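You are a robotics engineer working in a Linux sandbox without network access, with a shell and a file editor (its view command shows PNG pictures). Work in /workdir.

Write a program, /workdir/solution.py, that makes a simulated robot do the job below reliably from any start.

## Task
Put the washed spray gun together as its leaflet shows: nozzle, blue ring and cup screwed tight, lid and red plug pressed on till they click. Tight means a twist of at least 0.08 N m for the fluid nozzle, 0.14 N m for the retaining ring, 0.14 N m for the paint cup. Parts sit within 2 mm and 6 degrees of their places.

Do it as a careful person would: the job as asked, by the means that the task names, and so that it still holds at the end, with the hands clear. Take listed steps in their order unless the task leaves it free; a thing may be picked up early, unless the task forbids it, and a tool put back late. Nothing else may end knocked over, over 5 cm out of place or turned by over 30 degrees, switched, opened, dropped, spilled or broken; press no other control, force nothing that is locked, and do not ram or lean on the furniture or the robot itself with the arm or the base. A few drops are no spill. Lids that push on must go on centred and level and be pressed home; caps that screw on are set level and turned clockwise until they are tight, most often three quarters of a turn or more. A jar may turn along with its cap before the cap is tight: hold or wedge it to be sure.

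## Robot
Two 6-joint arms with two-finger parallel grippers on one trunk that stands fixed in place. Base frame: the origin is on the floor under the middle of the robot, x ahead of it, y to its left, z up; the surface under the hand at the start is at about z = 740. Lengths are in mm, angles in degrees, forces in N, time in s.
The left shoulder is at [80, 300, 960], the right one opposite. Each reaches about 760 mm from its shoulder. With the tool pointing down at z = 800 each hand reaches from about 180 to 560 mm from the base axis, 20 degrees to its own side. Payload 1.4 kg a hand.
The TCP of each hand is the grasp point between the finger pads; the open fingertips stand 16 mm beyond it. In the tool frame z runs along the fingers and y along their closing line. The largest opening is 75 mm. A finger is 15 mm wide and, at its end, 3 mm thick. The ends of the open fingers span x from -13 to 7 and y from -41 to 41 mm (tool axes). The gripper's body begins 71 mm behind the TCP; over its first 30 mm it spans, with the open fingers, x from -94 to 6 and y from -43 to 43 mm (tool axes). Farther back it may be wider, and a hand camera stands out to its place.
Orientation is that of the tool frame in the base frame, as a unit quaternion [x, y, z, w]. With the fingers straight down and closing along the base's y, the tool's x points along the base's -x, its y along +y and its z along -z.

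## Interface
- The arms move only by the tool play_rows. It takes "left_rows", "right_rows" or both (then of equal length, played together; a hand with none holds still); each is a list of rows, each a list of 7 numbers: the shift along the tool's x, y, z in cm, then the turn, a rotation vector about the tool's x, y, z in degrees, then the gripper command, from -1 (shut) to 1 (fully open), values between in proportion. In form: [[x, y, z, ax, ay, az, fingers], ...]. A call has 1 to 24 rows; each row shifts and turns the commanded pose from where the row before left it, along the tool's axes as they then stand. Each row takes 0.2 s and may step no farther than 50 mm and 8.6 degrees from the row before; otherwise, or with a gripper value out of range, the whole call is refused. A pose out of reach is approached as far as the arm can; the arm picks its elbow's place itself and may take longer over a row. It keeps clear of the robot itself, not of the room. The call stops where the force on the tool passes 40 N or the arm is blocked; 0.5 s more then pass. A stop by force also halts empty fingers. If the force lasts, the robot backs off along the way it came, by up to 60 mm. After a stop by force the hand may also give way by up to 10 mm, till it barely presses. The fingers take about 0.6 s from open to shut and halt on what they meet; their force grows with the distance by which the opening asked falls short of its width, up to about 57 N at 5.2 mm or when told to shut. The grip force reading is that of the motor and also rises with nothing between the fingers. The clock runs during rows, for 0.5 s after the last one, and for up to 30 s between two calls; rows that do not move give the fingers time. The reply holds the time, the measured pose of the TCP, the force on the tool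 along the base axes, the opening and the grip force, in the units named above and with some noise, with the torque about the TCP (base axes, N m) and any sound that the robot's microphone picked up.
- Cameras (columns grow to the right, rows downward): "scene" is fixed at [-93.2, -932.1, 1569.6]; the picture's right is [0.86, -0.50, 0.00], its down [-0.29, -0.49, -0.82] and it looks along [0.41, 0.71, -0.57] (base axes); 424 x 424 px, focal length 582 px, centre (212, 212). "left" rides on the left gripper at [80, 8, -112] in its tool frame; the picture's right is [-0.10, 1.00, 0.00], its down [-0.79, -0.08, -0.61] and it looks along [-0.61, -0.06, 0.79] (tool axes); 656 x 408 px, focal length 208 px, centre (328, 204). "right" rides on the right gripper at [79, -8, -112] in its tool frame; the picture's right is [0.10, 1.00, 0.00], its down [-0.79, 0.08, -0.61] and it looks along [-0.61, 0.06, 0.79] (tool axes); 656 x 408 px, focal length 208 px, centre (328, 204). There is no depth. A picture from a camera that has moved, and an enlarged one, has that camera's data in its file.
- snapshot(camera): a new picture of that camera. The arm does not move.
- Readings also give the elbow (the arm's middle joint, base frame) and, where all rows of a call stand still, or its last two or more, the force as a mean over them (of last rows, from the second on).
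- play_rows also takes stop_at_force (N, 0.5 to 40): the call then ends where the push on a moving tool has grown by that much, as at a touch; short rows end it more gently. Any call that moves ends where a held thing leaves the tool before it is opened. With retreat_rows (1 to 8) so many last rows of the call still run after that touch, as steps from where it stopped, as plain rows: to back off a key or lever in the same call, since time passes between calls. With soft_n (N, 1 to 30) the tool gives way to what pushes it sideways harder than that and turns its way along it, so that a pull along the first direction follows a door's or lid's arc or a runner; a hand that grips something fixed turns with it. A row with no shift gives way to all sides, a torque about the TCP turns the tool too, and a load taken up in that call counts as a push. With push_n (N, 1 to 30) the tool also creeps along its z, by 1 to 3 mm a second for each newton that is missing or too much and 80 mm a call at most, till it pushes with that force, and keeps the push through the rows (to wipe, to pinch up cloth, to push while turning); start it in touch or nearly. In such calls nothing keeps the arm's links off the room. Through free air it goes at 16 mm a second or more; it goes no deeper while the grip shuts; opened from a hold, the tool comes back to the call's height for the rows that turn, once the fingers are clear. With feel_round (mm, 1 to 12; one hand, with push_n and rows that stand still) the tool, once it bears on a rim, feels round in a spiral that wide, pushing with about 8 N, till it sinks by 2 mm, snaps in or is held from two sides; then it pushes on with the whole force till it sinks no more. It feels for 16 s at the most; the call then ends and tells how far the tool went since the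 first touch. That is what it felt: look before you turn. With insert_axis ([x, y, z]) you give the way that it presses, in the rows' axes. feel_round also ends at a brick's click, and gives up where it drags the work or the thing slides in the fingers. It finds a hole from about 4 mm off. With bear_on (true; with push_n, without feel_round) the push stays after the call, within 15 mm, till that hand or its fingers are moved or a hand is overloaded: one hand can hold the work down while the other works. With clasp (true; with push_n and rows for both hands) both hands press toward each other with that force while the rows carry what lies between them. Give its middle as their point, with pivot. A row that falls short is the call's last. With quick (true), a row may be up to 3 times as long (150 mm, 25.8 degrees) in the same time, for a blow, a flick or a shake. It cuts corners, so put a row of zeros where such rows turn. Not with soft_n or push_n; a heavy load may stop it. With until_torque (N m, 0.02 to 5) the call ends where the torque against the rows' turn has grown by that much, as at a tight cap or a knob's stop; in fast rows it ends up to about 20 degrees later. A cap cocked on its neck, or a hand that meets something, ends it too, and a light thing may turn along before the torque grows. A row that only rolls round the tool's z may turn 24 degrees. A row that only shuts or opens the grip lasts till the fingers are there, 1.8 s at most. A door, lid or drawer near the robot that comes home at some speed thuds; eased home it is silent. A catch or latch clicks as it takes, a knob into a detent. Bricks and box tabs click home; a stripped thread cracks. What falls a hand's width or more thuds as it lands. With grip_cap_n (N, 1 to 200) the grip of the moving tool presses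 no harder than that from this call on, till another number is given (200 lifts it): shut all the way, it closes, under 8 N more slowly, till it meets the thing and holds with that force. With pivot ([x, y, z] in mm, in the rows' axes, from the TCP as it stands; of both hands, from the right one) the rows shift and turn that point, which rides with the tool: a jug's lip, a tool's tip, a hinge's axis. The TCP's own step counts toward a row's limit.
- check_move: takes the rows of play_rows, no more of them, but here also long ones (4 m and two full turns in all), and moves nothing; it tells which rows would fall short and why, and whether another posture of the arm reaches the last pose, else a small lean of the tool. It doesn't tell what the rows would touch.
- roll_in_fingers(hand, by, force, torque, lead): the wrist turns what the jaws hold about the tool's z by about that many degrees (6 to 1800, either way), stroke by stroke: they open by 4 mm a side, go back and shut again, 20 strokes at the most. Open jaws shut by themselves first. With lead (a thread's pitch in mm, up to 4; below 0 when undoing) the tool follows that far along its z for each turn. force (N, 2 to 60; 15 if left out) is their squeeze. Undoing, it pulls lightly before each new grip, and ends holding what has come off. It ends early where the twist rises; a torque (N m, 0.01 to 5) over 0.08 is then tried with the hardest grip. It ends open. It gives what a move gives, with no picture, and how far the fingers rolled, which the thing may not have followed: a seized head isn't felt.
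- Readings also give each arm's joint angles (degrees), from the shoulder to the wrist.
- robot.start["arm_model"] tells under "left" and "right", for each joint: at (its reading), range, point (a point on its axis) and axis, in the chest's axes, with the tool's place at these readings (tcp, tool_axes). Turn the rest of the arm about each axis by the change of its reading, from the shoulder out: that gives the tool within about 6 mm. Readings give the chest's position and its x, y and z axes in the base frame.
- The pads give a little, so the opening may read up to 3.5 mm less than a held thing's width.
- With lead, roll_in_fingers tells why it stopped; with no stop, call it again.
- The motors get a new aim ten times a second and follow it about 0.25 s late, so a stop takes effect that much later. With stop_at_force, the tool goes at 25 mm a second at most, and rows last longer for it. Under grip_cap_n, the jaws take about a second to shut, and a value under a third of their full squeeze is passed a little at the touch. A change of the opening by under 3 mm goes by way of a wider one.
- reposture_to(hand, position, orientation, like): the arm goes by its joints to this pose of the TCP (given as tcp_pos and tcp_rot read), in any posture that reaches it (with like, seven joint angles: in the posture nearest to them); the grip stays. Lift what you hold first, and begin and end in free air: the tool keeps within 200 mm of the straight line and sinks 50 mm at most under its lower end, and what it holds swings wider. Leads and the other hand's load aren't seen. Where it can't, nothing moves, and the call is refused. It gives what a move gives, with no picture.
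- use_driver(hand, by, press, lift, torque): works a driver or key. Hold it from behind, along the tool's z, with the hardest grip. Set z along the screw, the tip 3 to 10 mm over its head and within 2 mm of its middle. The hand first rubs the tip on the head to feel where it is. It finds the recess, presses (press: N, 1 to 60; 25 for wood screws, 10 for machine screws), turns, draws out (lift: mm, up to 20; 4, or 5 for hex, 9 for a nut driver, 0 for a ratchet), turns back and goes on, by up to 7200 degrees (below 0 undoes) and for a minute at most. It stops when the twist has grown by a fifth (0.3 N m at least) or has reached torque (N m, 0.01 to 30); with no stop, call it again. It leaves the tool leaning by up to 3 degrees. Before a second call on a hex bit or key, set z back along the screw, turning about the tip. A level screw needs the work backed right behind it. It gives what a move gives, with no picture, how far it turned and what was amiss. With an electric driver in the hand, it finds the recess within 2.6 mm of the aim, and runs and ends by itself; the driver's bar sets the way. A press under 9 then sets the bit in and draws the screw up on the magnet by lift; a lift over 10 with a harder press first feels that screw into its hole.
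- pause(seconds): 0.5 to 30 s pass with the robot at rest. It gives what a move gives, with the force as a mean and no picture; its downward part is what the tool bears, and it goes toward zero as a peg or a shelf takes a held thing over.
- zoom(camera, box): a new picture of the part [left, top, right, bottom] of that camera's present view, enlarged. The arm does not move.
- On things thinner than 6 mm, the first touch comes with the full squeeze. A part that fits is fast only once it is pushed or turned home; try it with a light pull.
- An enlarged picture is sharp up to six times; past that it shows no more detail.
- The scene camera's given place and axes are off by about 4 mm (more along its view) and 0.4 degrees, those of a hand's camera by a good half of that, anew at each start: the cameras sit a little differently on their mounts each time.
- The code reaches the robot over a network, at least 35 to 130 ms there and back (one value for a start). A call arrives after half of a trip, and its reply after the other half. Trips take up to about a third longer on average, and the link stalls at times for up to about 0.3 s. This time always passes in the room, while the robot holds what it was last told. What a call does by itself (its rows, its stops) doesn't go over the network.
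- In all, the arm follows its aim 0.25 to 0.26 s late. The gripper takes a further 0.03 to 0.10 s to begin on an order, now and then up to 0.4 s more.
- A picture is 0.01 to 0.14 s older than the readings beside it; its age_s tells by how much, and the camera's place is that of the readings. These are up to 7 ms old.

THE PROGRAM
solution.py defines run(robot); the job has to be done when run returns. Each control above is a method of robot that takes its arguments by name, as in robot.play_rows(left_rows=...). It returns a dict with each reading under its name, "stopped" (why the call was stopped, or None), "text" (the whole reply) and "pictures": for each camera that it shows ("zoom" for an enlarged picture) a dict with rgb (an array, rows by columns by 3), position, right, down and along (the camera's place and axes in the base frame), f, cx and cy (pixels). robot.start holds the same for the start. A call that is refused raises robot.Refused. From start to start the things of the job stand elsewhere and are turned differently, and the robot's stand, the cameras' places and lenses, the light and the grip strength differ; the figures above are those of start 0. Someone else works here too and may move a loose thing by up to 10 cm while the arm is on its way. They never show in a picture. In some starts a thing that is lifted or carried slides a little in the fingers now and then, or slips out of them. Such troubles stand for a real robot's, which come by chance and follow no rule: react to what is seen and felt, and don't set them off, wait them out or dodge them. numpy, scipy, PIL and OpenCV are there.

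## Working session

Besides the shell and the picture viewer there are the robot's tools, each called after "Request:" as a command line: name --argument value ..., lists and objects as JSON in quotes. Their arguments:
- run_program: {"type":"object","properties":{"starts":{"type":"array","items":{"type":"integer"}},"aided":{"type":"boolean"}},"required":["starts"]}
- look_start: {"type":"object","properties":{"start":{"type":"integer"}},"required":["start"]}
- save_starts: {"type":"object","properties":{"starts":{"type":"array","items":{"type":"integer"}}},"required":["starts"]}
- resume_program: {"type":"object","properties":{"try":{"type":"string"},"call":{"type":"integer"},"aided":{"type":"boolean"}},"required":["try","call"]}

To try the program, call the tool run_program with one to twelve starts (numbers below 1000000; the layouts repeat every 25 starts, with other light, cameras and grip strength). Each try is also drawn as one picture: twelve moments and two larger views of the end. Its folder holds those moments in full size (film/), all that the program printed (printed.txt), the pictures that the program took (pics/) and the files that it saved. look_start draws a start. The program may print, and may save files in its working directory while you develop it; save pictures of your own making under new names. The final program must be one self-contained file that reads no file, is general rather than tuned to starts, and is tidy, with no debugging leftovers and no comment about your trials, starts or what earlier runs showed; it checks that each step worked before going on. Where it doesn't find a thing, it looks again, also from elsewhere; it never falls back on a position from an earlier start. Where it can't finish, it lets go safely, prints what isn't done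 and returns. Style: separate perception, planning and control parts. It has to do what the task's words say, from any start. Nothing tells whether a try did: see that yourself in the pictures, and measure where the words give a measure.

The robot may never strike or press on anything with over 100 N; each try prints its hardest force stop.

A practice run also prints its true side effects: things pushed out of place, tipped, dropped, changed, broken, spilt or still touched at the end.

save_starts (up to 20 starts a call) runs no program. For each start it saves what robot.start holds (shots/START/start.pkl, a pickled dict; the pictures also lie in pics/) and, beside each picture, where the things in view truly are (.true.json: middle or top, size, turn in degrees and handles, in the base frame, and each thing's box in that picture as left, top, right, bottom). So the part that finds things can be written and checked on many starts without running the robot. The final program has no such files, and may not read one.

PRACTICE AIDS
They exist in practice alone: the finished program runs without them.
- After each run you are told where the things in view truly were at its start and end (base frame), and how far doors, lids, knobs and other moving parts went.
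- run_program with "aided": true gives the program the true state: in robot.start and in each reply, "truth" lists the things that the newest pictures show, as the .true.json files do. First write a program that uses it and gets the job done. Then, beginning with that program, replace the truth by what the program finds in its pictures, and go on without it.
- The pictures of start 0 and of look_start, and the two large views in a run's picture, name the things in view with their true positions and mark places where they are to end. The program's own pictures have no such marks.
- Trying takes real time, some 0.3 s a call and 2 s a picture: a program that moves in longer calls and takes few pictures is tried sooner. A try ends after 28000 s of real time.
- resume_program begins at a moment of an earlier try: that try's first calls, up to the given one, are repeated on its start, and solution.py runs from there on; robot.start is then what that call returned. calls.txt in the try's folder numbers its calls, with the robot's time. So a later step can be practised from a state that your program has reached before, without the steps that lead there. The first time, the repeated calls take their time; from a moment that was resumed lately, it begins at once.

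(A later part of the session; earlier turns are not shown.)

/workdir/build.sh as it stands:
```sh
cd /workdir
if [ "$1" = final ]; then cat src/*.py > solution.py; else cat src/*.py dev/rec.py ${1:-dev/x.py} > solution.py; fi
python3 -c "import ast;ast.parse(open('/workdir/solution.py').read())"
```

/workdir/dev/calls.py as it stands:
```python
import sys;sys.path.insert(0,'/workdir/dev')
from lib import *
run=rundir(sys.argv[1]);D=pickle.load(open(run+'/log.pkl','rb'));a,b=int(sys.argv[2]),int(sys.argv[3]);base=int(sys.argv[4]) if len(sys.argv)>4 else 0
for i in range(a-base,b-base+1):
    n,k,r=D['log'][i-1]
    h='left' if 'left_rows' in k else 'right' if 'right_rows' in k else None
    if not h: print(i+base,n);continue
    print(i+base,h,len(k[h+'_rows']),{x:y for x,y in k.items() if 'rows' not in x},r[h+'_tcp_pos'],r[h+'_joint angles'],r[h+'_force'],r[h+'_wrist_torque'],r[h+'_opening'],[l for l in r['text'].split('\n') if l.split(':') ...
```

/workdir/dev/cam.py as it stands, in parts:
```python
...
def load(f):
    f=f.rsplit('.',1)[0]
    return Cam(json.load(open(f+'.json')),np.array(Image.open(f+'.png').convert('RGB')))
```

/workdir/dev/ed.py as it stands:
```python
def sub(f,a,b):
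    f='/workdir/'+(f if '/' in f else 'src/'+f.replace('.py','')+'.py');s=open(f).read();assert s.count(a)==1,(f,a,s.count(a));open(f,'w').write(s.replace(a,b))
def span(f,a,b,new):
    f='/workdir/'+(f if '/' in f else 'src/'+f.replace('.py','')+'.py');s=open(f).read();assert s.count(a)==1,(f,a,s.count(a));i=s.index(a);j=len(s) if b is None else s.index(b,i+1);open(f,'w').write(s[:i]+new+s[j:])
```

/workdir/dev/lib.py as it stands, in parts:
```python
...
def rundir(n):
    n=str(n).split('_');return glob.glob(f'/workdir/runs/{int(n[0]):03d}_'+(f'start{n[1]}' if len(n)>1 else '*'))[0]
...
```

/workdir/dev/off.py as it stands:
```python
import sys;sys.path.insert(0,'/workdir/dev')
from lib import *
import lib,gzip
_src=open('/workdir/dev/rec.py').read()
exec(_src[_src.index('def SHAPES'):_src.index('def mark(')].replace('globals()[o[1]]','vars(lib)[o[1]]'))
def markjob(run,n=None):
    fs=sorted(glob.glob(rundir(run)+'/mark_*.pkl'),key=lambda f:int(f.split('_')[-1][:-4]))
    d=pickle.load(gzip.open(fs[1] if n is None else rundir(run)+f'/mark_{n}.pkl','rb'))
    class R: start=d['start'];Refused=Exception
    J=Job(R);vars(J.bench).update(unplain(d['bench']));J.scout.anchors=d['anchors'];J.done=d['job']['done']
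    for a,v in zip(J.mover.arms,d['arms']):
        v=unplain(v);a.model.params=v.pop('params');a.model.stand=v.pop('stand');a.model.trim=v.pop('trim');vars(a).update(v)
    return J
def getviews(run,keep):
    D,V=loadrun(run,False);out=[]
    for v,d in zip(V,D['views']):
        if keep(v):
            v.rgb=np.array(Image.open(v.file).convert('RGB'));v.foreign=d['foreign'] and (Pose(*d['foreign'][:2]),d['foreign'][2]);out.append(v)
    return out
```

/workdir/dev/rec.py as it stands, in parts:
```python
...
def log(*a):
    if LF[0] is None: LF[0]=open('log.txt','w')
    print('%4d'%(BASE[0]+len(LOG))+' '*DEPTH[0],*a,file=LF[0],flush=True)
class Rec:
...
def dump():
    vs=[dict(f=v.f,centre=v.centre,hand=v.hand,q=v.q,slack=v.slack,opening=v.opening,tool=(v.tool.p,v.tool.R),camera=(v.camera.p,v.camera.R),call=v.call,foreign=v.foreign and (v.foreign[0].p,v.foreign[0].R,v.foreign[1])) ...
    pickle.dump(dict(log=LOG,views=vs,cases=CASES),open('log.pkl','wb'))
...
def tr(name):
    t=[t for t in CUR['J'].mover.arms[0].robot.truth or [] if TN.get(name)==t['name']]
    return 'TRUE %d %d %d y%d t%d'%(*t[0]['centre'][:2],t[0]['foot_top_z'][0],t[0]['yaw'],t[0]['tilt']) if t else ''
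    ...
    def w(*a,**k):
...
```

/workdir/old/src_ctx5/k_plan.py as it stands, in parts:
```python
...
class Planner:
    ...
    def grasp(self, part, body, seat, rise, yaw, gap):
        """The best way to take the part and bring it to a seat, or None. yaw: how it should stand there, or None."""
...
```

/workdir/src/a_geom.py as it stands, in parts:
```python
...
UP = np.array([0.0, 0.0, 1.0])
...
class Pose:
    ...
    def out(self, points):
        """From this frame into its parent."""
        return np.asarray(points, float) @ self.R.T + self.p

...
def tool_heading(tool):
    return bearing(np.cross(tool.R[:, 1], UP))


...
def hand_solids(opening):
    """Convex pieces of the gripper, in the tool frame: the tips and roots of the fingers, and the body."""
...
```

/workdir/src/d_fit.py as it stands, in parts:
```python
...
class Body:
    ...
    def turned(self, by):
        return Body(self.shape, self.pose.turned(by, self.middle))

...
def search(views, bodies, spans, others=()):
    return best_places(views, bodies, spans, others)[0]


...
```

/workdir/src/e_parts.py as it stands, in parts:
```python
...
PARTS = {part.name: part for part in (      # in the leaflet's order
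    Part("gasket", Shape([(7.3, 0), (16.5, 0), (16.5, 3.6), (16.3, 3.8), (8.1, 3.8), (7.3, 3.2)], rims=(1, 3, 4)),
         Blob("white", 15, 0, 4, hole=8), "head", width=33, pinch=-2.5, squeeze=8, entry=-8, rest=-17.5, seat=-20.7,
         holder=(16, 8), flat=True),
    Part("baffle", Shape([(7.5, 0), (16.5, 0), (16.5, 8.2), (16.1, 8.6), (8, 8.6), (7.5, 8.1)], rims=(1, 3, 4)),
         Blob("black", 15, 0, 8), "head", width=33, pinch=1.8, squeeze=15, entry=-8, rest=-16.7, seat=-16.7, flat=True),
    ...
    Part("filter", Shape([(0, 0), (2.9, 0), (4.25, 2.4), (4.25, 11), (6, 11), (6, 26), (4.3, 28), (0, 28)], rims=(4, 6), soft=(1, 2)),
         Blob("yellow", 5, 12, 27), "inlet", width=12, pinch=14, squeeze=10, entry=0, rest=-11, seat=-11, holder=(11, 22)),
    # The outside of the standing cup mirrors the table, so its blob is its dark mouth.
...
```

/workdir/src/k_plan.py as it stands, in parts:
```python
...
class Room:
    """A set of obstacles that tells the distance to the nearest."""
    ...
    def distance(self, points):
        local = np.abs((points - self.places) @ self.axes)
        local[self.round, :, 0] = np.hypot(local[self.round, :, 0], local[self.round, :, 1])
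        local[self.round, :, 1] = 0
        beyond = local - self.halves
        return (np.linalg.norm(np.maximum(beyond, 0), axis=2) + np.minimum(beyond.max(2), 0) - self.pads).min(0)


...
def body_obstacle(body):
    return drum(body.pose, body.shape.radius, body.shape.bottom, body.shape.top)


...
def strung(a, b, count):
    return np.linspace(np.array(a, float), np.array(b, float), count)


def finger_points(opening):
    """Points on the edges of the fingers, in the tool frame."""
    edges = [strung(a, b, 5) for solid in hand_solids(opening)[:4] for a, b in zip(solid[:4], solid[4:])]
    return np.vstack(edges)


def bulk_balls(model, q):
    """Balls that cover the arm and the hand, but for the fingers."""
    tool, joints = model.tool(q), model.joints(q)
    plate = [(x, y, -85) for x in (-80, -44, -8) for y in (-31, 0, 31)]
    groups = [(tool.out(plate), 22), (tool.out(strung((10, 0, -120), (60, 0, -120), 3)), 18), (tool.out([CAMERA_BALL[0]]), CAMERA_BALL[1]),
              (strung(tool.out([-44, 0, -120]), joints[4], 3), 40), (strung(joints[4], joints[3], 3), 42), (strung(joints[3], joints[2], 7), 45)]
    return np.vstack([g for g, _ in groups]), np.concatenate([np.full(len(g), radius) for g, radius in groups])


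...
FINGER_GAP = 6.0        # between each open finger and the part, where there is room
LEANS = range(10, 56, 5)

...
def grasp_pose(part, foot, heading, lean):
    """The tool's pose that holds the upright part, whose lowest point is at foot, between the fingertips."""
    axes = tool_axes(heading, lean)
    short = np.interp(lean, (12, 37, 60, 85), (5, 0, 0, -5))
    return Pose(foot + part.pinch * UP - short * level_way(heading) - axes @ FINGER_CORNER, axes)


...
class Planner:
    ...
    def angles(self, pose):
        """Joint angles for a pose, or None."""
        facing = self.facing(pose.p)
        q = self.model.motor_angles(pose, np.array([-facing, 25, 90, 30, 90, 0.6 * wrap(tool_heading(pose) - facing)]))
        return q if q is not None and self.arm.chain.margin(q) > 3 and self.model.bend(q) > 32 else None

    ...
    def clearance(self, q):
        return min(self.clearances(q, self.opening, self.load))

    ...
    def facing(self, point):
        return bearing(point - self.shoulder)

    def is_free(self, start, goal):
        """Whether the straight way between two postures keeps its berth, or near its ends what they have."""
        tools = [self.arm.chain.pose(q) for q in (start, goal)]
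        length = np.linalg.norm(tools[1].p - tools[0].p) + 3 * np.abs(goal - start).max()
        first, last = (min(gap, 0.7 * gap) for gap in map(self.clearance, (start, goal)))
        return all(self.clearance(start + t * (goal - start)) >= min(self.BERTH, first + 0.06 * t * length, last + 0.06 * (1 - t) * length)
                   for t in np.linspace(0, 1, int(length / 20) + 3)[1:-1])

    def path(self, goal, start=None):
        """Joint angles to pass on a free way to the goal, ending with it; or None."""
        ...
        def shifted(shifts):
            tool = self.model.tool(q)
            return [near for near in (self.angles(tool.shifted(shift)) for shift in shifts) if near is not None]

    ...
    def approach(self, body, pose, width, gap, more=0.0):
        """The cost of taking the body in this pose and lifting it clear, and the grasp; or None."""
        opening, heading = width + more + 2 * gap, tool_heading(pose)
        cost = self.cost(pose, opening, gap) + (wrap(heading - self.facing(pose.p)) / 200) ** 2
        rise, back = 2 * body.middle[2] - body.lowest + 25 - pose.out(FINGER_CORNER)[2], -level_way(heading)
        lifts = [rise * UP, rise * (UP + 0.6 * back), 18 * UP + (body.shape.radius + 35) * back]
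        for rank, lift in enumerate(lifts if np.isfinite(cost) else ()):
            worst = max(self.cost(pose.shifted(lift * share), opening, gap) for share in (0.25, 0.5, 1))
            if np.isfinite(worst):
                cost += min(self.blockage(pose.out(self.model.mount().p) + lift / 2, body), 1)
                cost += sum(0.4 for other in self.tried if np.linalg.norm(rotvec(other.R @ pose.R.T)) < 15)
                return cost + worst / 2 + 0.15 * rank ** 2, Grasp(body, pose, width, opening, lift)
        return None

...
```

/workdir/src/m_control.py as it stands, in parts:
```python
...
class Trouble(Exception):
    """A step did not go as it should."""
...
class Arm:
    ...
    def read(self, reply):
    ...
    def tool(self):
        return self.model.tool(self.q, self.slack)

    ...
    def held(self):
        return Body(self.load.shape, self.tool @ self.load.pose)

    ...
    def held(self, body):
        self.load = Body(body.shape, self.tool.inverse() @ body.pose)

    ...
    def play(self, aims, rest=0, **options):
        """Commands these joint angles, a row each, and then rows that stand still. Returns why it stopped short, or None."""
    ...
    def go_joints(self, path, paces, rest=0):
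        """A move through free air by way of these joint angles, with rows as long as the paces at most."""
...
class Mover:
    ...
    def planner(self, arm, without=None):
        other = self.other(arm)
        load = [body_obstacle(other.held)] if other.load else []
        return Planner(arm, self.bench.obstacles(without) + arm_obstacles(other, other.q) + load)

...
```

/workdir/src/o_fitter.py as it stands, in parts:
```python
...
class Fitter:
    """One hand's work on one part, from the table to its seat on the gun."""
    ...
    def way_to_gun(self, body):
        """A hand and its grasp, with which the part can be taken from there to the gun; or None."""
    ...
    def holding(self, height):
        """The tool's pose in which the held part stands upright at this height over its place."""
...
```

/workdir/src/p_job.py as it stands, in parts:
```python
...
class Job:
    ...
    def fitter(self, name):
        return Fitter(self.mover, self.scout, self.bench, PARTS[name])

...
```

```bash
cd /workdir && show(){ grep -B$3 -A$4 -m1 "TROUBLE" runs/052_start$1/log.txt | grep -v "way_to_gun: None" | cut -c1-${5:-200}; echo; }; show 119 0 14 8; show 122 0 12 12; grep -E "mark|way_to_move|guesses" runs/052_start112/log.txt | cut -c1-200 | head -14; grep -c "way_to_gun: None" runs/052_start112/log.txt; show 113 0 5 0; show 114 0 5 0; grep -A14 "EVENT slip" runs/052_start118/log.txt | cut -c1-200;  grep -B8 "EVENT slip" runs/052_start11[78]/log.txt | cut -c22-200
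```

```text
 123   aim_camera: left True heading -11 dist 240
 124   spot_part: ring left guess [613.37 183.06 733.79] -> [ 0.22  1.41 -0.89] y0 s0.71 n496 c0.86 
 125   aim_camera: left True heading -25 dist 240
 126   spot_part: nozzle left guess [388.87 148.42 735.54] -> [-0.26  2.45  0.03] y40 s0.84 n370 c0.72 
 127   aim_camera: left True heading -22 dist 240
 128   spot_part: air cap left guess [561.38  97.62 733.81] -> [ 0.29  1.35 -0.84] y68 s0.85 n404 c0.80 
 129   aim_camera: left True heading -65 dist 240
 130   spot_part: baffle left guess [503.88  85.68 734.65] -> [0.76 1.24 0.29] y-0 s0.80 n386 c0.82 
 130  way_to_gun: [left Grasp(baffle[503.88  85.68 734.65] y-0.0 t0.0 take -116 lean 45 open 40.0 lift [ 8.3  17.18 31.8 ] put -41 span [-91.   9.])]
 130  pick left Grasp(baffle[503.88  85.68 734.65] y-0.0 t0.0 take -116 lean 45 open 40.0 lift [ 8.3  17.18 31.8 ] put -41 span [-91.   9.])
 133   spot_part: baffle left guess [503.88  85.68 734.65] -> [ 2.23  1.75 -0.85] y-0 s0.90 n386 c0.72 
 140   spot_part: baffle left guess [506.11  87.43 733.81] -> [-0.34 -0.82  0.56] y0 s0.84 n386 c0.72 
 142   take: op31.1 F[ 5.4 -1.   1. ]
 143   !! pick a pose is out of reach
 143  !! TROUBLE baffle a pose is out of reach
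 143 recover _ False
 144 MOUNT baffle 1
 144  bring
 146   aim_camera: right True heading 10 dist 330
 147   anchor: left [-1.33 -1.35  0.01] span 3.5 s0.74 n487
 148   anchor: right [-0.5   1.4  -0.57] span 3.3 s0.60 n498
 148   relate: baffle [ 1.1  -1.9  20.14] tilt [0.43 0.29] moved [ 2.89 -2.07 -0.15] s0.81 n536 
 149  bring: None [-0.77  0.14  5.88] tilt [0.25 0.21] F[ 3.3 -1.9  0.7] T-0.03 op31.1 

 450   spot_part: plug right guess [ 617.24 -226.13  738.57] -> [-2.23  1.69  0.6 ] y0 s0.72 n149 c0.93 
 451   aim_camera: right True heading -32 dist 239
 452   spot_part: filter right guess [ 530.51 -234.91  746.78] -> [-1.14  1.59 -0.09] y-0 s0.76 n163 c0.90 
 453   aim_camera: right True heading 1 dist 241
 454   spot_part: cup right guess [ 530.26 -289.73  743.29] -> [-0.73  0.95 -1.23] y-0 s0.66 n465 c0.89 
 455   aim_camera: right True heading -1 dist 240
 456   spot_part: lid right guess [ 367.35 -302.63  734.5 ] -> [-0.61  1.24 -0.76] y0 s0.83 n538 c0.89 
 456  way_to_gun: [right Grasp(filter[ 530.51 -234.91  746.78] y0.0 t0.0 take 48 lean 15 open 24.0 lift [ 0.  0. 39.] put 21 span [-49.  91.])]
 456  pick right Grasp(filter[ 530.51 -234.91  746.78] y0.0 t0.0 take 48 lean 15 open 24.0 lift [ 0.  0. 39.] put 21 span [-49.  91.])
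 459   spot_part: filter right guess [ 530.51 -234.91  746.78] -> [-1.55 -1.74 -0.28] y0 s0.81 n152 c0.91 
 471   settle: miss [ 7.77 -0.37  2.36] F[6.1 2.3 3.6]
 471   !! pick the fingers do not get round the filter
 471  !! TROUBLE filter the fingers do not get round the filter
 471 recover _ False
 475 == mark filter call 475 t 836.7 cpu 122
 475 MOUNT filter 1
 475  survey 1
 527   find_parts _
 528    aim_camera: right True heading 24 dist 240
 529    spot_part: strainer right guess [ 385.03 -157.51  734.25] -> [-0.09  0.26  0.08] y-0 s0.84 n472 c0.87 
 530    aim_camera: right True heading 7 dist 240
 531    spot_part: plug right guess [ 617.24 -226.13  738.57] -> [-1.52  1.06  0.96] y0 s0.73 n151 c0.94 
 532    aim_camera: right True heading 1 dist 240
 533    spot_part: cup right guess [ 530.26 -289.73  743.29] -> [ 0.42 -1.74  0.04] y-0 s0.67 n505 c0.90 
 534    aim_camera: right True heading -0 dist 240

  83 == mark gasket call 83 t None cpu 56
 136 == mark baffle call 136 t None cpu 65
 179 == mark nozzle call 179 t None cpu 74
 277 == mark air cap call 277 t None cpu 86
 286 == mark air cap call 286 t 489.3 cpu 89
 351    guesses: air cap:633/131,446/142,633/131,542/-233,443/139,588/300
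 433 == mark ring call 433 t None cpu 457
 558 == mark filter call 558 t None cpu 473
 608 == mark cup call 608 t None cpu 489
 717 == mark strainer call 717 t None cpu 502
 762 == mark lid call 762 t None cpu 512
 823 == mark plug call 823 t None cpu 529
0
 287   spot_part: air cap left guess [554.86  64.04 734.98] -> [-1.2  -1.75  0.46] y68 s0.76 n418 c0.80 
 287  way_to_gun: [left Grasp(air cap[554.86  64.04 734.98] y69.0 t0.0 take -65 lean 40 open 40.6 lift [ 0.   0.  50.8] put -44 span [-81.  -1.])]
 287  pick left Grasp(air cap[554.86  64.04 734.98] y69.0 t0.0 take -65 lean 40 open 40.6 lift [ 0.   0.  50.8] put -44 span [-81.  -1.])
 290   spot_part: air cap left guess [554.86  64.04 734.98] -> NONE (Fit(air cap[555.9   61.75 735.05] y160.1 t0.0 s0.36 n399) c0.80) 
 290   !! pick the air cap is not where it was
 290  !! TROUBLE air cap the air cap is not where it was

 597   spot_part: lid right guess [ 323.26 -279.4   735.76] -> [-0.67  0.68  0.05] y-0 s0.89 n536 c0.88 
 597  way_to_gun: [right Grasp(strainer[ 405.31 -144.5   734.81] y-0.0 t0.0 take 14 lean 45 open 62.0 lift [ 0.   0.  32.5] put 21 span [-49.  91.])]
 597  pick right Grasp(strainer[ 405.31 -144.5   734.81] y-0.0 t0.0 take 14 lean 45 open 62.0 lift [ 0.   0.  32.5] put 21 span [-49.  91.])
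 600   spot_part: strainer right guess [ 405.31 -144.5   734.81] -> NONE (Fit(strainer[ 402.46 -140.29  734.95] y0.0 t0.0 s0.42 n490) c0.88) 
 600   !! pick the strainer is not where it was
 600  !! TROUBLE strainer the strainer is not where it was

 686   EVENT slip ['']
 686      >> heard: thud
 686      >> stopped in row 8 (right hand): the held thing left the tool
 686   !! bring the part slipped out of the fingers
 686  !! TROUBLE strainer the part slipped out of the fingers
 686 recover _ False
 689 == mark strainer call 689 t 1184.3 cpu 155
 689 MOUNT strainer 1
 689  survey 1
 741   find_parts _
 742    aim_camera: right True heading -1 dist 238
 743    spot_part: lid right guess [ 328.2  -305.33  734.96] -> [-0.06 -0.6   0.3 ] y-0 s0.85 n537 c0.89 
 744    aim_camera: right True heading 38 dist 241
 745    spot_part: plug right guess [ 614.92 -322.34  741.71] -> [ 0.83 -2.2  -0.06] y0 s0.78 n157 c0.91 
 745    guesses: strainer:333/-45,333/-45,317/-78,317/-12,230/311
.txt- 376   spot_part: ring left guess [612.52 111.2  734.05] -> [-1.87 -0.68  0.11] y0 s0.64 n498 c0.85 
.txt- 376  way_to_gun: [left Grasp(ring[612.52 111.2  734.05] y0.0 t0.0 take -19 lean 40 open 56.0 lift [ 0.  0. 45.] put -41 span [-81.  -1.])]
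.txt- 376  pick left Grasp(ring[612.52 111.2  734.05] y0.0 t0.0 take -19 lean 40 open 56.0 lift [ 0.  0. 45.] put -41 span [-81.  -1.])
.txt- 379   spot_part: ring left guess [612.52 111.2  734.05] -> [-0.11  1.49 -1.25] y0 s0.75 n452 c0.91 
.txt- 391   spot_part: ring left guess [612.41 112.7  732.8 ] -> [-0.03 -1.23  1.03] y0 s0.86 n431 c0.91 
.txt- 393   take: op41.9 F[1.1 0.2 0.2]
.txt- 395  pick: None [ 143.74  172.05 -120.47] tilt [ 0.25 -0.12] F[ 1.6 -0.5 -1.9] T0.05 op41.9 
.txt- 395  bring
.txt: 396   EVENT slip ['']

.txt- 674   spot_part: strainer right guess [351.36 -29.06 736.02] -> [0.29 0.02 0.24] y0 s0.84 n472 c0.87 
.txt- 674  way_to_gun: [right Grasp(strainer[351.36 -29.06 736.02] y0.0 t0.0 take 43 lean 30 open 62.0 lift [ 0.   0.  32.5] put 8 span [-62.  78.])]
.txt- 674  pick right Grasp(strainer[351.36 -29.06 736.02] y0.0 t0.0 take 43 lean 30 open 62.0 lift [ 0.   0.  32.5] put 8 span [-62.  78.])
.txt- 677   spot_part: strainer right guess [351.36 -29.06 736.02] -> [ 0.27  0.16 -0.05] y0 s0.86 n471 c0.84 
.txt- 681   spot_part: strainer right guess [351.63 -28.9  735.98] -> [-0.28  0.24  0.33] y0 s0.87 n487 c0.84 
.txt- 683   take: op49.2 F[ 0.4  0.8 -0.6]
.txt- 685  pick: None [-122.37  214.2   -77.08] tilt [ 0.01 -0.02] F[ 0.3 -0.1 -2.7] T-0.03 op49.2 
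.txt- 685  bring
.txt: 686   EVENT slip ['']
```

```bash
cd /workdir && python3 dev/calls.py 52_122 456 475 | cut -c1-220; sed -n '/351    guesses/,/MOUNT ring/p' runs/052_start112/log.txt | cut -c1-220 | head -20; grep -B3 -m1 "not where" runs/052_start112/log.txt | cut -c1-200; python3 - <<'EOF'
import sys;sys.path.insert(0,'/workdir/dev')
from PIL import Image
fs=['052_start113/shot0290','052_start114/shot0600','052_start112/shot0285','052_start122/shot0459']
im=Image.new('RGB',(1312,816))
for i,f in enumerate(fs): im.paste(Image.open(f'/workdir/runs/{f}.jpg'),(656*(i%2),408*(i//2)))
im.save('/tmp/m.png')
EOF
```

```text
456 zoom
457 right 2 {'grip_cap_n': 200} [329.7, -297.3, 862.1] [0.1, -10.8, 0.0, 144.8, 16.2, 90.4, 4.4] [-2.2, 0.0, -0.4] [-0.01, 0.01, -0.01] 23.5 []
458 right 13 {} [533.1, -236.8, 823.7] [7.3, 48.6, 0.0, 70.5, 48.7, 80.4, -35.5] [-7.5, -0.2, 0.5] [-0.04, -0.04, -0.07] 23.5 []
459 zoom
460 right 2 {} [530.7, -237.4, 822.1] [7.2, 48.2, 0.0, 71.5, 48.2, 80.2, -35.7] [4.6, 0.9, -0.8] [-0.04, 0.02, -0.04] 23.5 []
461 right 9 {'stop_at_force': 15.0} [534.3, -237.3, 787.6] [7.2, 51.2, 0.0, 74.3, 41.8, 80.2, -35.7] [-4.0, -0.1, 3.2] [-0.12, 0.0, -0.03] 23.5 []
462 right 3 {} [535.2, -237.3, 786.6] [7.3, 51.4, 0.0, 74.2, 41.6, 80.5, -35.9] [-3.7, 1.0, 4.7] [-0.26, 0.02, -0.01] 23.5 []
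463 right 3 {} [536.7, -236.2, 785.9] [7.3, 51.5, 0.0, 74.1, 41.2, 80.4, -35.8] [3.2, 1.3, 5.1] [-0.29, -0.01, 0.04] 23.5 []
464 right 3 {} [537.3, -237.7, 785.9] [7.2, 51.6, 0.0, 74.2, 41.1, 80.5, -36.0] [-2.8, 1.6, 4.4] [-0.27, -0.06, 0.08] 23.5 []
465 right 3 {} [537.5, -237.2, 786.1] [7.2, 51.2, 0.0, 74.7, 40.5, 80.4, -36.0] [4.4, 1.0, 5.6] [-0.31, 0.07, 0.08] 23.7 []
466 right 3 {} [536.8, -237.4, 785.7] [7.2, 51.3, 0.0, 74.7, 40.7, 80.3, -36.1] [-1.6, 2.0, 6.1] [-0.28, -0.03, 0.07] 23.7 []
467 right 3 {} [535.8, -237.3, 785.1] [7.2, 51.8, 0.0, 73.8, 41.7, 80.4, -36.1] [-2.2, 1.2, 6.5] [-0.34, -0.04, 0.1] 23.7 []
468 right 3 {} [534.9, -237.3, 786.0] [7.2, 51.4, 0.0, 74.4, 41.4, 80.4, -35.8] [4.4, 1.5, 5.2] [-0.32, 0.02, 0.1] 23.7 []
469 right 3 {} [536.3, -236.9, 784.6] [7.2, 51.2, 0.0, 75.1, 40.2, 80.3, -35.9] [3.2, 2.5, 9.2] [-0.53, -0.02, 0.06] 23.5 []
470 right 3 {} [523.6, -238.5, 780.2] [7.2, 52.1, 0.0, 74.3, 43.6, 80.2, -35.2] [-2.6, 1.6, 5.3] [-0.27, -0.02, 0.09] 23.5 []
471 right 4 {} [524.3, -238.5, 781.1] [7.1, 51.7, 0.0, 74.8, 43.1, 80.0, -35.4] [6.1, 2.3, 3.6] [-0.32, 0.02, 0.04] 23.4 []
472 right 2 {'grip_cap_n': 200} [524.3, -236.8, 781.7] [7.3, 51.8, 0.0, 74.6, 43.2, 80.0, -35.3] [-1.4, 2.8, 1.9] [-0.21, -0.02, 0.1] 33.3 []
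473 right 7 {} [523.1, -235.9, 820.3] [7.3, 48.4, 0.0, 71.5, 49.8, 79.6, -35.4] [1.2, 0.4, -1.9] [0.05, 0.02, 0.01] 33.5 []
474 right 24 {} [311.3, -336.8, 1004.5] [-9.8, -21.2, 0.0, 118.3, 53.7, 87.2, -2.7] [2.7, -0.1, 2.0] [0.0, 0.04, 0.06] 33.5 []
475 right 1 {} [307.0, -340.4, 1005.4] [-10.6, -23.0, 0.0, 119.4, 53.3, 87.8, -1.0] [-0.2, 1.3, -1.4] [-0.03, 0.03, -0.01] 33.5 []
 351    guesses: air cap:633/131,446/142,633/131,542/-233,443/139,588/300
 353    aim_camera: left True heading -16 dist 282
 354    spot_part: air cap left guess [633.55 131.37 736.07] -> [ 2.5   1.22 -0.91] y79 s0.49 n408 c0.84 
 355    aim_camera: left True heading -56 dist 239
 356    spot_part: air cap left guess [633.55 131.37 736.07] -> [ 1.63 -0.06 -1.08] y79 s0.50 n405 c0.77 
 356    spot_fallen: air cap [633.55 131.37 736.07] Fit(air cap[634.18 132.98 736.67] y79.6 t0.0 s0.51 n406.5) h-118 
 357    aim_camera: left True heading 24 dist 279
 358    spot_part: air cap left guess [633.55 131.37 736.07] -> [ 2.85  0.05 -0.59] y79 s0.52 n402 c0.85 
 358    spot_fallen: air cap [633.55 131.37 736.07] Fit(air cap[633.79 132.1  736.92] y-93.9 t0.0 s0.51 n406.0) h-179 
 359    aim_camera: left True heading -22 dist 240
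 360    spot_part: air cap left guess [446.18 142.38 736.07] -> NONE (Fit(air cap[444.12 147.73 735.92] y114.2 t0.0 s0.28 n419) c0.86) 
 361    aim_camera: left True heading -62 dist 240
 362    spot_part: air cap left guess [446.18 142.38 736.07] -> NONE (Fit(air cap[437.86 156.72 735.73] y16.8 t0.0 s0.28 n401) c0.86) 
 362    spot_fallen: air cap [446.18 142.38 736.07] None 
 363    spot_part: air cap left guess [633.58 131.46 736.07] -> [ 2.66 -0.38 -0.57] y79 s0.55 n403 c0.85 
 364    aim_camera: left True heading 23 dist 280
 365    spot_part: air cap left guess [633.58 131.46 736.07] -> [ 3.37 -0.27 -0.57] y79 s0.53 n402 c0.86 
 365    spot_fallen: air cap [633.58 131.46 736.07] Fit(air cap[635.39 131.14 736.23] y-101.5 t0.0 s0.54 n403.5) h-108 
 366    aim_camera: left True heading -16 dist 281
 367    spot_part: air cap left guess [633.58 131.46 736.07] -> [2.4  0.4  0.99] y79 s0.48 n409 c0.83 
 282  way_to_gun: [left Grasp(air cap[644.6   75.93 734.26] y76.1 t0.0 take -21 lean 45 open 40.6 lift [ 0.   0.  50.8] put -6 span [-81.   9.])]
 282  pick left Grasp(air cap[644.6   75.93 734.26] y76.1 t0.0 take -21 lean 45 open 40.6 lift [ 0.   0.  50.8] put -6 span [-81.   9.])
 285   spot_part: air cap left guess [644.6   75.93 734.26] -> NONE (Fit(air cap[647.91  75.72 734.88] y-140.7 t0.0 s0.27 n398) c0.81) 
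 285   !! pick the air cap is not where it was
```

View /tmp/m.png

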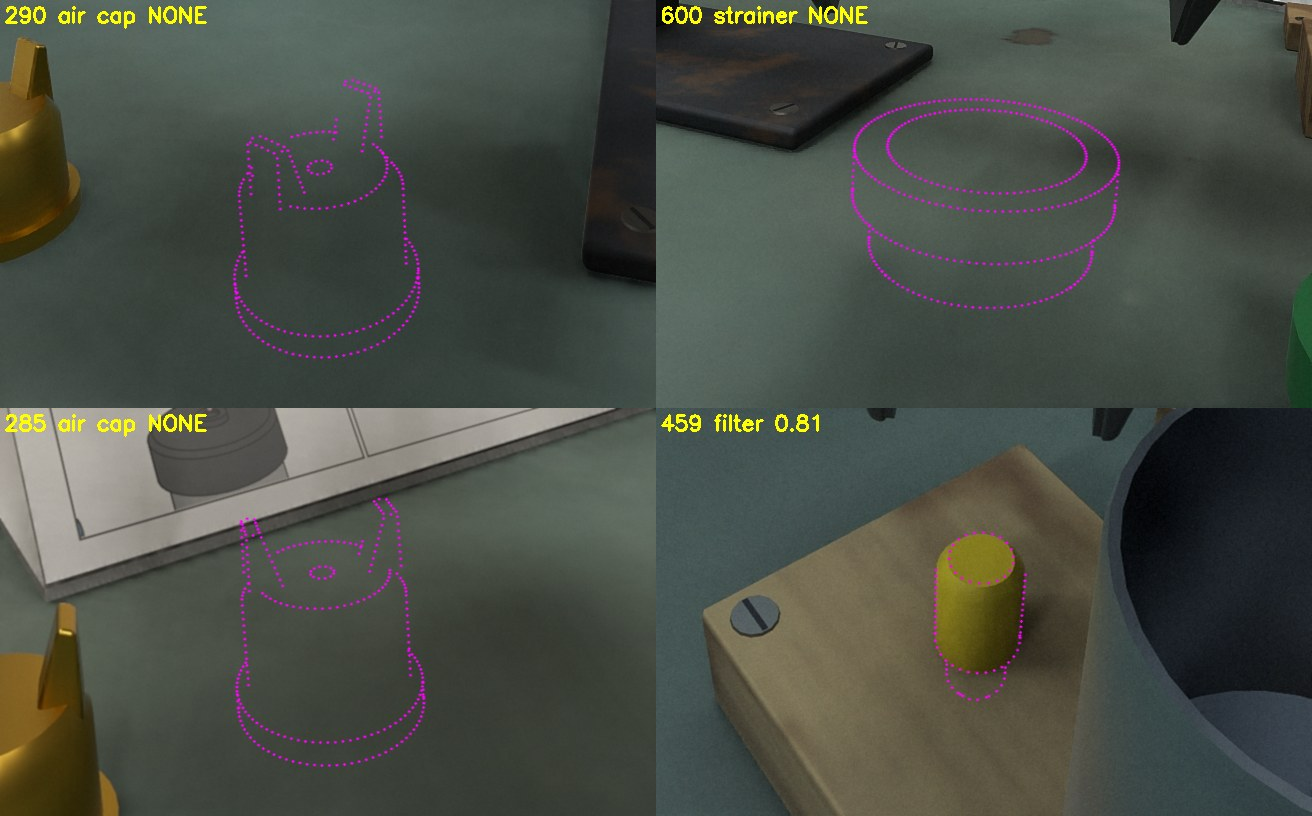

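```bash
cd /workdir && cat > dev/tfil.py <<'EOF'
import sys;sys.path.insert(0,'/workdir/dev')
from off import *
run=sys.argv[1];name=sys.argv[2]
L=open(rundir(run)+'/log.txt').read();import re
n=int(re.search(r'mark %s call (\d+)'%name,L)[1]);J=markjob(run,n)
b=J.bench.loose[name];F=J.fitter(name);arm=J.mover.arms[1];P=F.planner(arm)
print(b.pose.p,J.bench.loose['cup'].pose.p,P.facing(b.middle))
print('    ',' '.join('%9d'%l for l in (10,15,20,25,30,40,50)))
for h in P.facing(b.middle)+np.arange(-110,111,10):
    row=[]
    for lean in (10,15,20,25,30,40,50):
        pose=grasp_pose(F.part,b.pose.p,h,lean);q=P.angles(pose)
        if q is None: row.append('        -');continue
        t=P.model.tool(q);R=Room([body_obstacle(J.bench.loose['cup'])]);d=R.distance(t.out(finger_points(24))).min()
        a=P.approach(b,pose,12,6)
        row.append('%4.0f %4.2f'%(d,a[0]) if a else '%4.0f    x'%d)
    print('%4.0f'%h,' '.join(row))
g=F.way_to_gun(b)[1];print(tool_heading(g.pose),np.degrees(np.arccos(-g.pose.R[2,2])))
EOF
python3 dev/tfil.py 52_122 filter; grep -h "pick right Grasp(filter" runs/05[2]*/log.txt runs/045*/log.txt | sed 's/.*take/take/' | cut -c1-28 | sort | uniq -c
```

```text
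[ 530.51 -234.91  746.78] [ 530.26 -289.73  743.29] 7.875787551303067
            10        15        20        25        30        40        50
-102  -11    x   -7    x         -         -         -         -         -
 -92   -8    x   -4    x    0    x    4 0.82    9 1.10         -         -
 -82  -11    x   -7    x   -2    x    2 0.96    7 0.92   18 1.43   21    x
 -72  -11    x   -7    x   -4    x    0    x    6    x   16    x   19    x
 -62  -10    x   -7    x   -3    x    0    x    5    x   13    x   16    x
 -52  -11    x   -8    x   -5    x   -2    x    0    x    9    x   15    x
 -42  -11    x   -9    x   -7    x   -5    x   -2    x    4    x   13    x
 -32  -11    x   -8    x   -6    x   -5    x   -3    x    2    x    9    x
 -22   -2    x   -5    x   -5    x   -3    x   -2    x   -0    x    4 1.11
 -12   -6    x   -2    x   -0    x   -2    x    0    x    0    x    3 0.83
  -2   -6    x   -6    x   -6    x   -2    x    1    x    3 0.57    1    x
   8   -7    x   -7    x   -7    x   -8    x   -7    x   -0    x    2 0.73
  18   -6    x   -7    x   -8    x   -9    x   -9    x   -9    x   -4    x
  28   -4    x   -6    x   -7    x   -9    x  -11    x  -14    x  -12    x
  38    4 0.44   -1    x   -5    x   -8    x   -9    x  -14    x  -19    x
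  48   10 0.45    6 0.50    3 0.95   -1    x   -5    x  -13    x  -17    x
  58   10 1.07    5 1.17    2 1.81   -0    x   -3    x   -8    x   -8    x
  68   11 1.18    5 1.31    2 2.00   -1    x   -4    x  -11    x  -16    x
  78   12 1.18    6 1.29    2 1.91   -0    x   -3    x  -11    x  -20    x
  88   14 1.37    9 1.33    4 1.64   -0    x   -3    x  -11    x  -15    x
  98   13 1.53    7 1.37    2 1.93   -0    x   -3    x  -11    x  -20    x
 108   11 1.44    6 1.43    2 2.12   -1    x   -4    x  -11    x         -
 118         -         -         -         -   -4    x         -         -
47.87578755130308 14.999999999999996
      1 take -2 lean 35 open 24.0 li
      8 take -2 lean 40 open 24.0 li
      3 take -92 lean 25 open 24.0 l
      2 take -94 lean 30 open 24.0 l
      1 take -95 lean 30 open 24.0 l
      3 take 38 lean 10 open 24.0 li
      1 take 48 lean 15 open 24.0 li
```

```bash
cd /workdir && cat >> dev/tfil.py <<'EOF'
def dense(op):
    P=[]
    for s in hand_solids(op)[:4]:
        for t in np.linspace(0,1,25):
            r=s[:4]+(s[4:8]-s[:4])*t if len(s)==8 else None
            if r is None:
                u=t*2;k=int(min(u,1));r=s[4*k:4*k+4]+(s[4*k+4:4*k+8]-s[4*k:4*k+4])*(u-k)
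            for a,c in ((0,1),(1,3),(3,2),(2,0)): P+=list(np.linspace(r[a],r[c],12))
    return np.array(P)
D=dense(24);print(len(finger_points(24)),[len(s) for s in hand_solids(24)])
for pinch in (14,19):
  print('pinch',pinch)
  for h in P.facing(b.middle)+np.array([-110,-100,-90,-80,-20,-10,0,30,40,50]):
    row=[]
    for lean in (0,5,10,15,20,25,30,35,40,45,50):
        pose=grasp_pose(replace(F.part,pinch=pinch),b.pose.p,h,lean);q=P.angles(pose)
        if q is None: row.append('        -');continue
        t=P.model.tool(q);R=Room([body_obstacle(J.bench.loose['cup'])]);d=R.distance(t.out(D)).min()
        a=P.approach(b,pose,12,6)
        row.append('%4.0f %4.2f'%(d,a[0]) if a else '%4.0f    x'%d)
    print('%4.0f'%h,' '.join(row))
EOF
python3 dev/tfil.py 52_122 filter | tail -23
```

```text
80 [8, 8, 12, 12, 8, 8]
pinch 14
-102  -20    x  -15    x  -11    x   -7    x         -         -         -         -         -         -         -
 -92  -15    x  -11    x   -8    x   -4    x    0    x    4 0.82    9 1.10   14 1.65         -         -         -
 -82  -19    x  -15    x  -11    x   -7    x   -2    x    2 0.96    7 0.92   13 1.13   18 1.43   20    x   21    x
 -72  -20    x  -15    x  -11    x   -7    x   -4    x    0    x    5    x   11    x   16    x   18    x   19    x
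 -12  -11    x  -10    x  -10    x  -10    x   -8    x   -8    x   -7    x   -5    x   -4    x   -2    x   -1 0.83
  -2  -11    x  -10    x  -10    x   -9    x   -9    x   -9    x   -8    x   -7    x   -6 0.57   -5    x   -3    x
   8   -7    x  -10    x  -10    x  -10    x  -11    x  -10    x  -10    x  -10    x   -8    x   -8 0.80   -6 0.73
  38   12    x    7 0.36    1 0.44   -3    x   -7    x   -9    x  -12    x  -16    x  -18    x  -21    x  -21    x
  48   17 1.07   11 0.48    6 0.45    1 0.50   -3 0.95   -6    x  -10    x  -13    x  -16    x  -20    x  -22    x
  58   20 1.23   14 1.01    8 1.07    3 1.17   -1 1.81   -4    x   -8    x  -12    x  -15    x  -18    x  -21    x
pinch 19
-102  -18    x  -14    x   -9    x   -5    x         -         -         -         -         -         -         -
 -92  -14    x  -10    x   -6    x   -2    x    1    x    6 0.76   10 1.10   15 1.66         -         -         -
 -82  -16    x  -12    x   -8    x   -4    x   -0    x    4 0.52    8 0.83   13 1.14   18 1.34   20    x   21    x
 -72  -19    x  -15    x  -10    x   -6    x   -2    x    2    x    6    x   11    x   16    x   18    x   19    x
 -12  -10    x   -9    x   -8    x   -8    x   -7    x   -6 0.71   -5    x   -4    x   -3    x   -1    x    1 0.82
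  -2   -9    x   -9    x   -9    x   -8    x   -7    x   -6    x   -6    x   -5 0.23   -5 0.53   -3    x   -2    x
   8         -   -8    x   -9    x  -10    x   -9    x   -9    x   -8    x   -7    x   -7    x   -6 0.71   -5 0.68
  38   12    x    7 0.24    2 0.28   -2    x   -5    x   -8    x  -10    x  -13    x  -17    x  -19    x  -21    x
  48   17 1.04   12 0.40    7 0.30    2 0.33   -2 0.75   -5    x   -8    x  -11    x  -15    x  -17    x  -21    x
  58   20 1.21   15 0.96    9 0.96    4 0.99   -0 1.32   -3    x   -6    x  -10    x  -13    x  -17    x  -20    x
```

```bash
cd /workdir && cat > dev/tways.py <<'EOF'
import sys;sys.path.insert(0,'/workdir/dev')
from off import *
import re,time
out={}
for rd in sorted(glob.glob('/workdir/runs/052_*')+glob.glob('/workdir/runs/045_*')):
    L=open(rd+'/log.txt').read();run=str(int(rd.split('/')[-1][:3]))+'_'+rd.split('start')[-1];seen=set()
    for name,n in re.findall(r'mark ([a-z ]+) call (\d+)',L):
        if name in seen: continue
        seen.add(name);J=markjob(run,int(n))
        if name not in J.bench.loose: continue
        F=J.fitter(name);w=F.way_to_gun(J.bench.loose[name])
        if w:
            g=w[1];pts=np.vstack([strung(a+(b-a)*t,c+(d-c)*t,8) for s in hand_solids(g.opening)[2:4] for a,b,c,d in ((s[0],s[2],s[4],s[6]),(s[2],s[3],s[6],s[7]),(s[3],s[1],s[7],s[5])) for t in (0,.25,.5,.75,1)])
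            d=F.planner(w[0]).room.distance(g.pose.out(pts[pts[:,2]<-15])).min()
            out[run,name]=(w[0].hand[0],round(tool_heading(g.pose)),round(np.degrees(np.arccos(-g.pose.R[2,2]))),g.opening-g.width,round(d))
        else: out[run,name]=None
pickle.dump(out,open(sys.argv[1],'wb'))
EOF
time python3 dev/tways.py /tmp/w0.pkl
python3 - <<'EOF'
import sys;sys.path.insert(0,'dev')
from ed import *
sub('k_plan','''def bulk_balls(''','''def root_points(opening):
    """Points all over the backs of the fingers, where these grow thick, in the tool frame."""
    backs = [strung(strung(solid[2], solid[3], 6), strung(solid[6], solid[7], 6), 9)[2:] for solid in hand_solids(opening)[2:4]]
    return np.reshape(backs, (-1, 3))


def bulk_balls(''')
sub('k_plan','''                cost += sum(0.4 for other''','''                cost += max(1 - self.room.distance(pose.out(root_points(opening))).min() / 12, 0) ** 2
                cost += sum(0.4 for other''')
sub('k_plan',"LEANS = range(10, 56, 5)","LEANS = range(5, 56, 5)")
sub('e_parts','width=12, pinch=14,','width=12, pinch=17,')
EOF
python3 dev/tways.py /tmp/w1.pkl; python3 -c "
import pickle
a,b=[pickle.load(open(f'/tmp/w{i}.pkl','rb')) for i in (0,1)]
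for k in a:
    if a[k]!=b[k] or not a[k] or a[k][-1]<6: print(k,a[k],b[k])"
```

```text
Still running in the background as job /tmp/bash_jobs.1000/63da45ca458b (pid 20923).
real	9m17.918s
user	7m48.151s
sys	0m1.099s
```

```bash
cd /workdir; cat /tmp/bash_jobs.1000/63da45ca458b/stdout; cat /tmp/bash_jobs.1000/63da45ca458b/rc; ps aux | grep tways | head -3; grep -n "root_points\|LEANS =" src/*.py; grep -n "pinch=17" src/e_parts.py | cut -c1-80
```

```text
('45_27', 'filter') ('r', -2, 40, 12.0, -6) ('r', 38, 5, 12.0, 8)
('45_29', 'ring') ('l', -62, 40, 12.0, 0) ('l', -92, 40, 12.0, 11)
('45_29', 'filter') ('r', -2, 40, 12.0, -5) ('r', -82, 25, 12.0, 5)
('45_30', 'ring') ('l', -29, 40, 12.0, 6) ('l', -39, 40, 12.0, 12)
('45_30', 'filter') ('r', -2, 40, 12.0, -5) ('r', 38, 5, 12.0, 8)
('45_31', 'filter') ('r', 38, 10, 12.0, 2) ('r', -92, 25, 12.0, 6)
('45_45', 'filter') ('r', -2, 40, 12.0, -5) ('r', 48, 10, 12.0, 8)
('45_49', 'nozzle') None None
('45_49', 'filter') ('r', -2, 40, 12.0, -4) ('r', -92, 25, 12.0, 7)
('52_111', 'air cap') ('l', -74, 40, 12.0, 5) ('l', -94, 40, 12.0, 12)
('52_111', 'filter') ('r', -2, 35, 12.0, -6) ('r', 48, 10, 12.0, 6)
('52_112', 'filter') ('r', -92, 25, 12.0, 5) ('r', -92, 25, 12.0, 5)
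('52_113', 'air cap') ('l', -65, 40, 12.0, 5) ('l', -75, 40, 12.0, 12)
('52_113', 'filter') ('r', 38, 10, 12.0, 2) ('r', -92, 25, 12.0, 6)
('52_116', 'ring') ('l', -30, 40, 12.0, 7) ('l', -50, 40, 12.0, 15)
('52_116', 'filter') ('r', 38, 10, 12.0, 3) ('r', -92, 25, 12.0, 7)
('52_117', 'filter') ('r', -2, 40, 12.0, -5) ('r', 48, 10, 12.0, 7)
('52_119', 'baffle') ('l', -116, 45, 7.0, 0) ('l', -116, 45, 7.0, 0)
('52_119', 'filter') ('r', -2, 40, 12.0, -5) ('r', 48, 10, 12.0, 7)
('52_121', 'filter') ('r', -92, 25, 12.0, 5) ('r', -92, 25, 12.0, 6)
('52_122', 'ring') ('l', -62, 40, 12.0, 2) ('l', -92, 40, 12.0, 12)
('52_122', 'filter') ('r', 48, 15, 12.0, 1) ('r', 48, 10, 12.0, 6)
0
agent    21062  0.0  0.0   4320  2632 ?        S    07:46   0:00 grep tways
src/k_plan.py:90:def root_points(opening):
src/k_plan.py:117:LEANS = range(5, 56, 5)
src/k_plan.py:344:                cost += max(1 - self.room.distance(pose.out(root_points(opening))).min() / 12, 0) ** 2
108:         Blob("yellow", 5, 12, 27), "inlet", width=12, pinch=17, squeeze=10,
```

```bash
cd /workdir && cat > dev/xslip.py <<'EOF'
RESUME=None
SLIP={}
_pick=Fitter.pick
def pick(F,arm,grasp):
    _pick(F,arm,grasp)
    if not SLIP:
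        rng=SLIP['rng']=np.random.default_rng(int(abs(F.bench.places['head'].pose.p[0]*1000)))
        SLIP['names']=[n for n in PARTS if rng.random()<(0.4 if n in('gasket','baffle') else 0.75)];log('SLIP PLAN',SLIP['names'])
    name,rng=F.part.name,SLIP['rng']
    if name in SLIP['names'] and grasp.span and not RESUME:
        SLIP['names'].remove(name);P=F.mover.planner(arm,name)
        if rng.random()<0.55:
            path=P.path(P.angles(F.holding(F.hover)))
            if path: arm.go_joints([arm.q+rng.uniform(0.15,0.6)*(path[0]-arm.q)],[30])
        for _ in range(12):
            pose=arm.tool.turned(arm.tool.R[:,1]*rng.uniform(-20,20),arm.held.middle).shifted(np.array([*rng.uniform(-4,4,2),rng.uniform(-15,10)]));q=P.angles(pose)
            if q is not None and P.clearance(q)>5 and P.is_free(arm.q,q): arm.go_joints([q],[20]);break
        at=arm.held.middle;arm.grip=2*(arm.opening+12)/75-1;arm.load=None;arm.play([],rest=3,grip_cap_n=200);log('EVENT dropped',name,at,tr(name));arm.grip=-1.0;arm.play([],rest=3)
        raise Trouble('the part slipped out of the fingers')
Fitter.pick=pick
_keep=Job.keep_trying
def keep(J,verb,step,fitter,attempts): return _keep(J,verb,step,fitter,min(attempts,4))
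Job.keep_trying=keep
_fit=Job.fit
def fit(J,name):
    if _fit(J,name): return True
    log('EVENT GAVE UP',name);J.done+=[n for n in J.to_do if PARTS[n].place==PARTS[name].place];J.scout.__dict__.setdefault('x',0)
    if name in('gasket','baffle','nozzle','air cap'): J.line_up_cap=lambda *a:None
    return True
Job.fit=fit
EOF
sh build.sh dev/xslip.py
```

```text
(no output)
```

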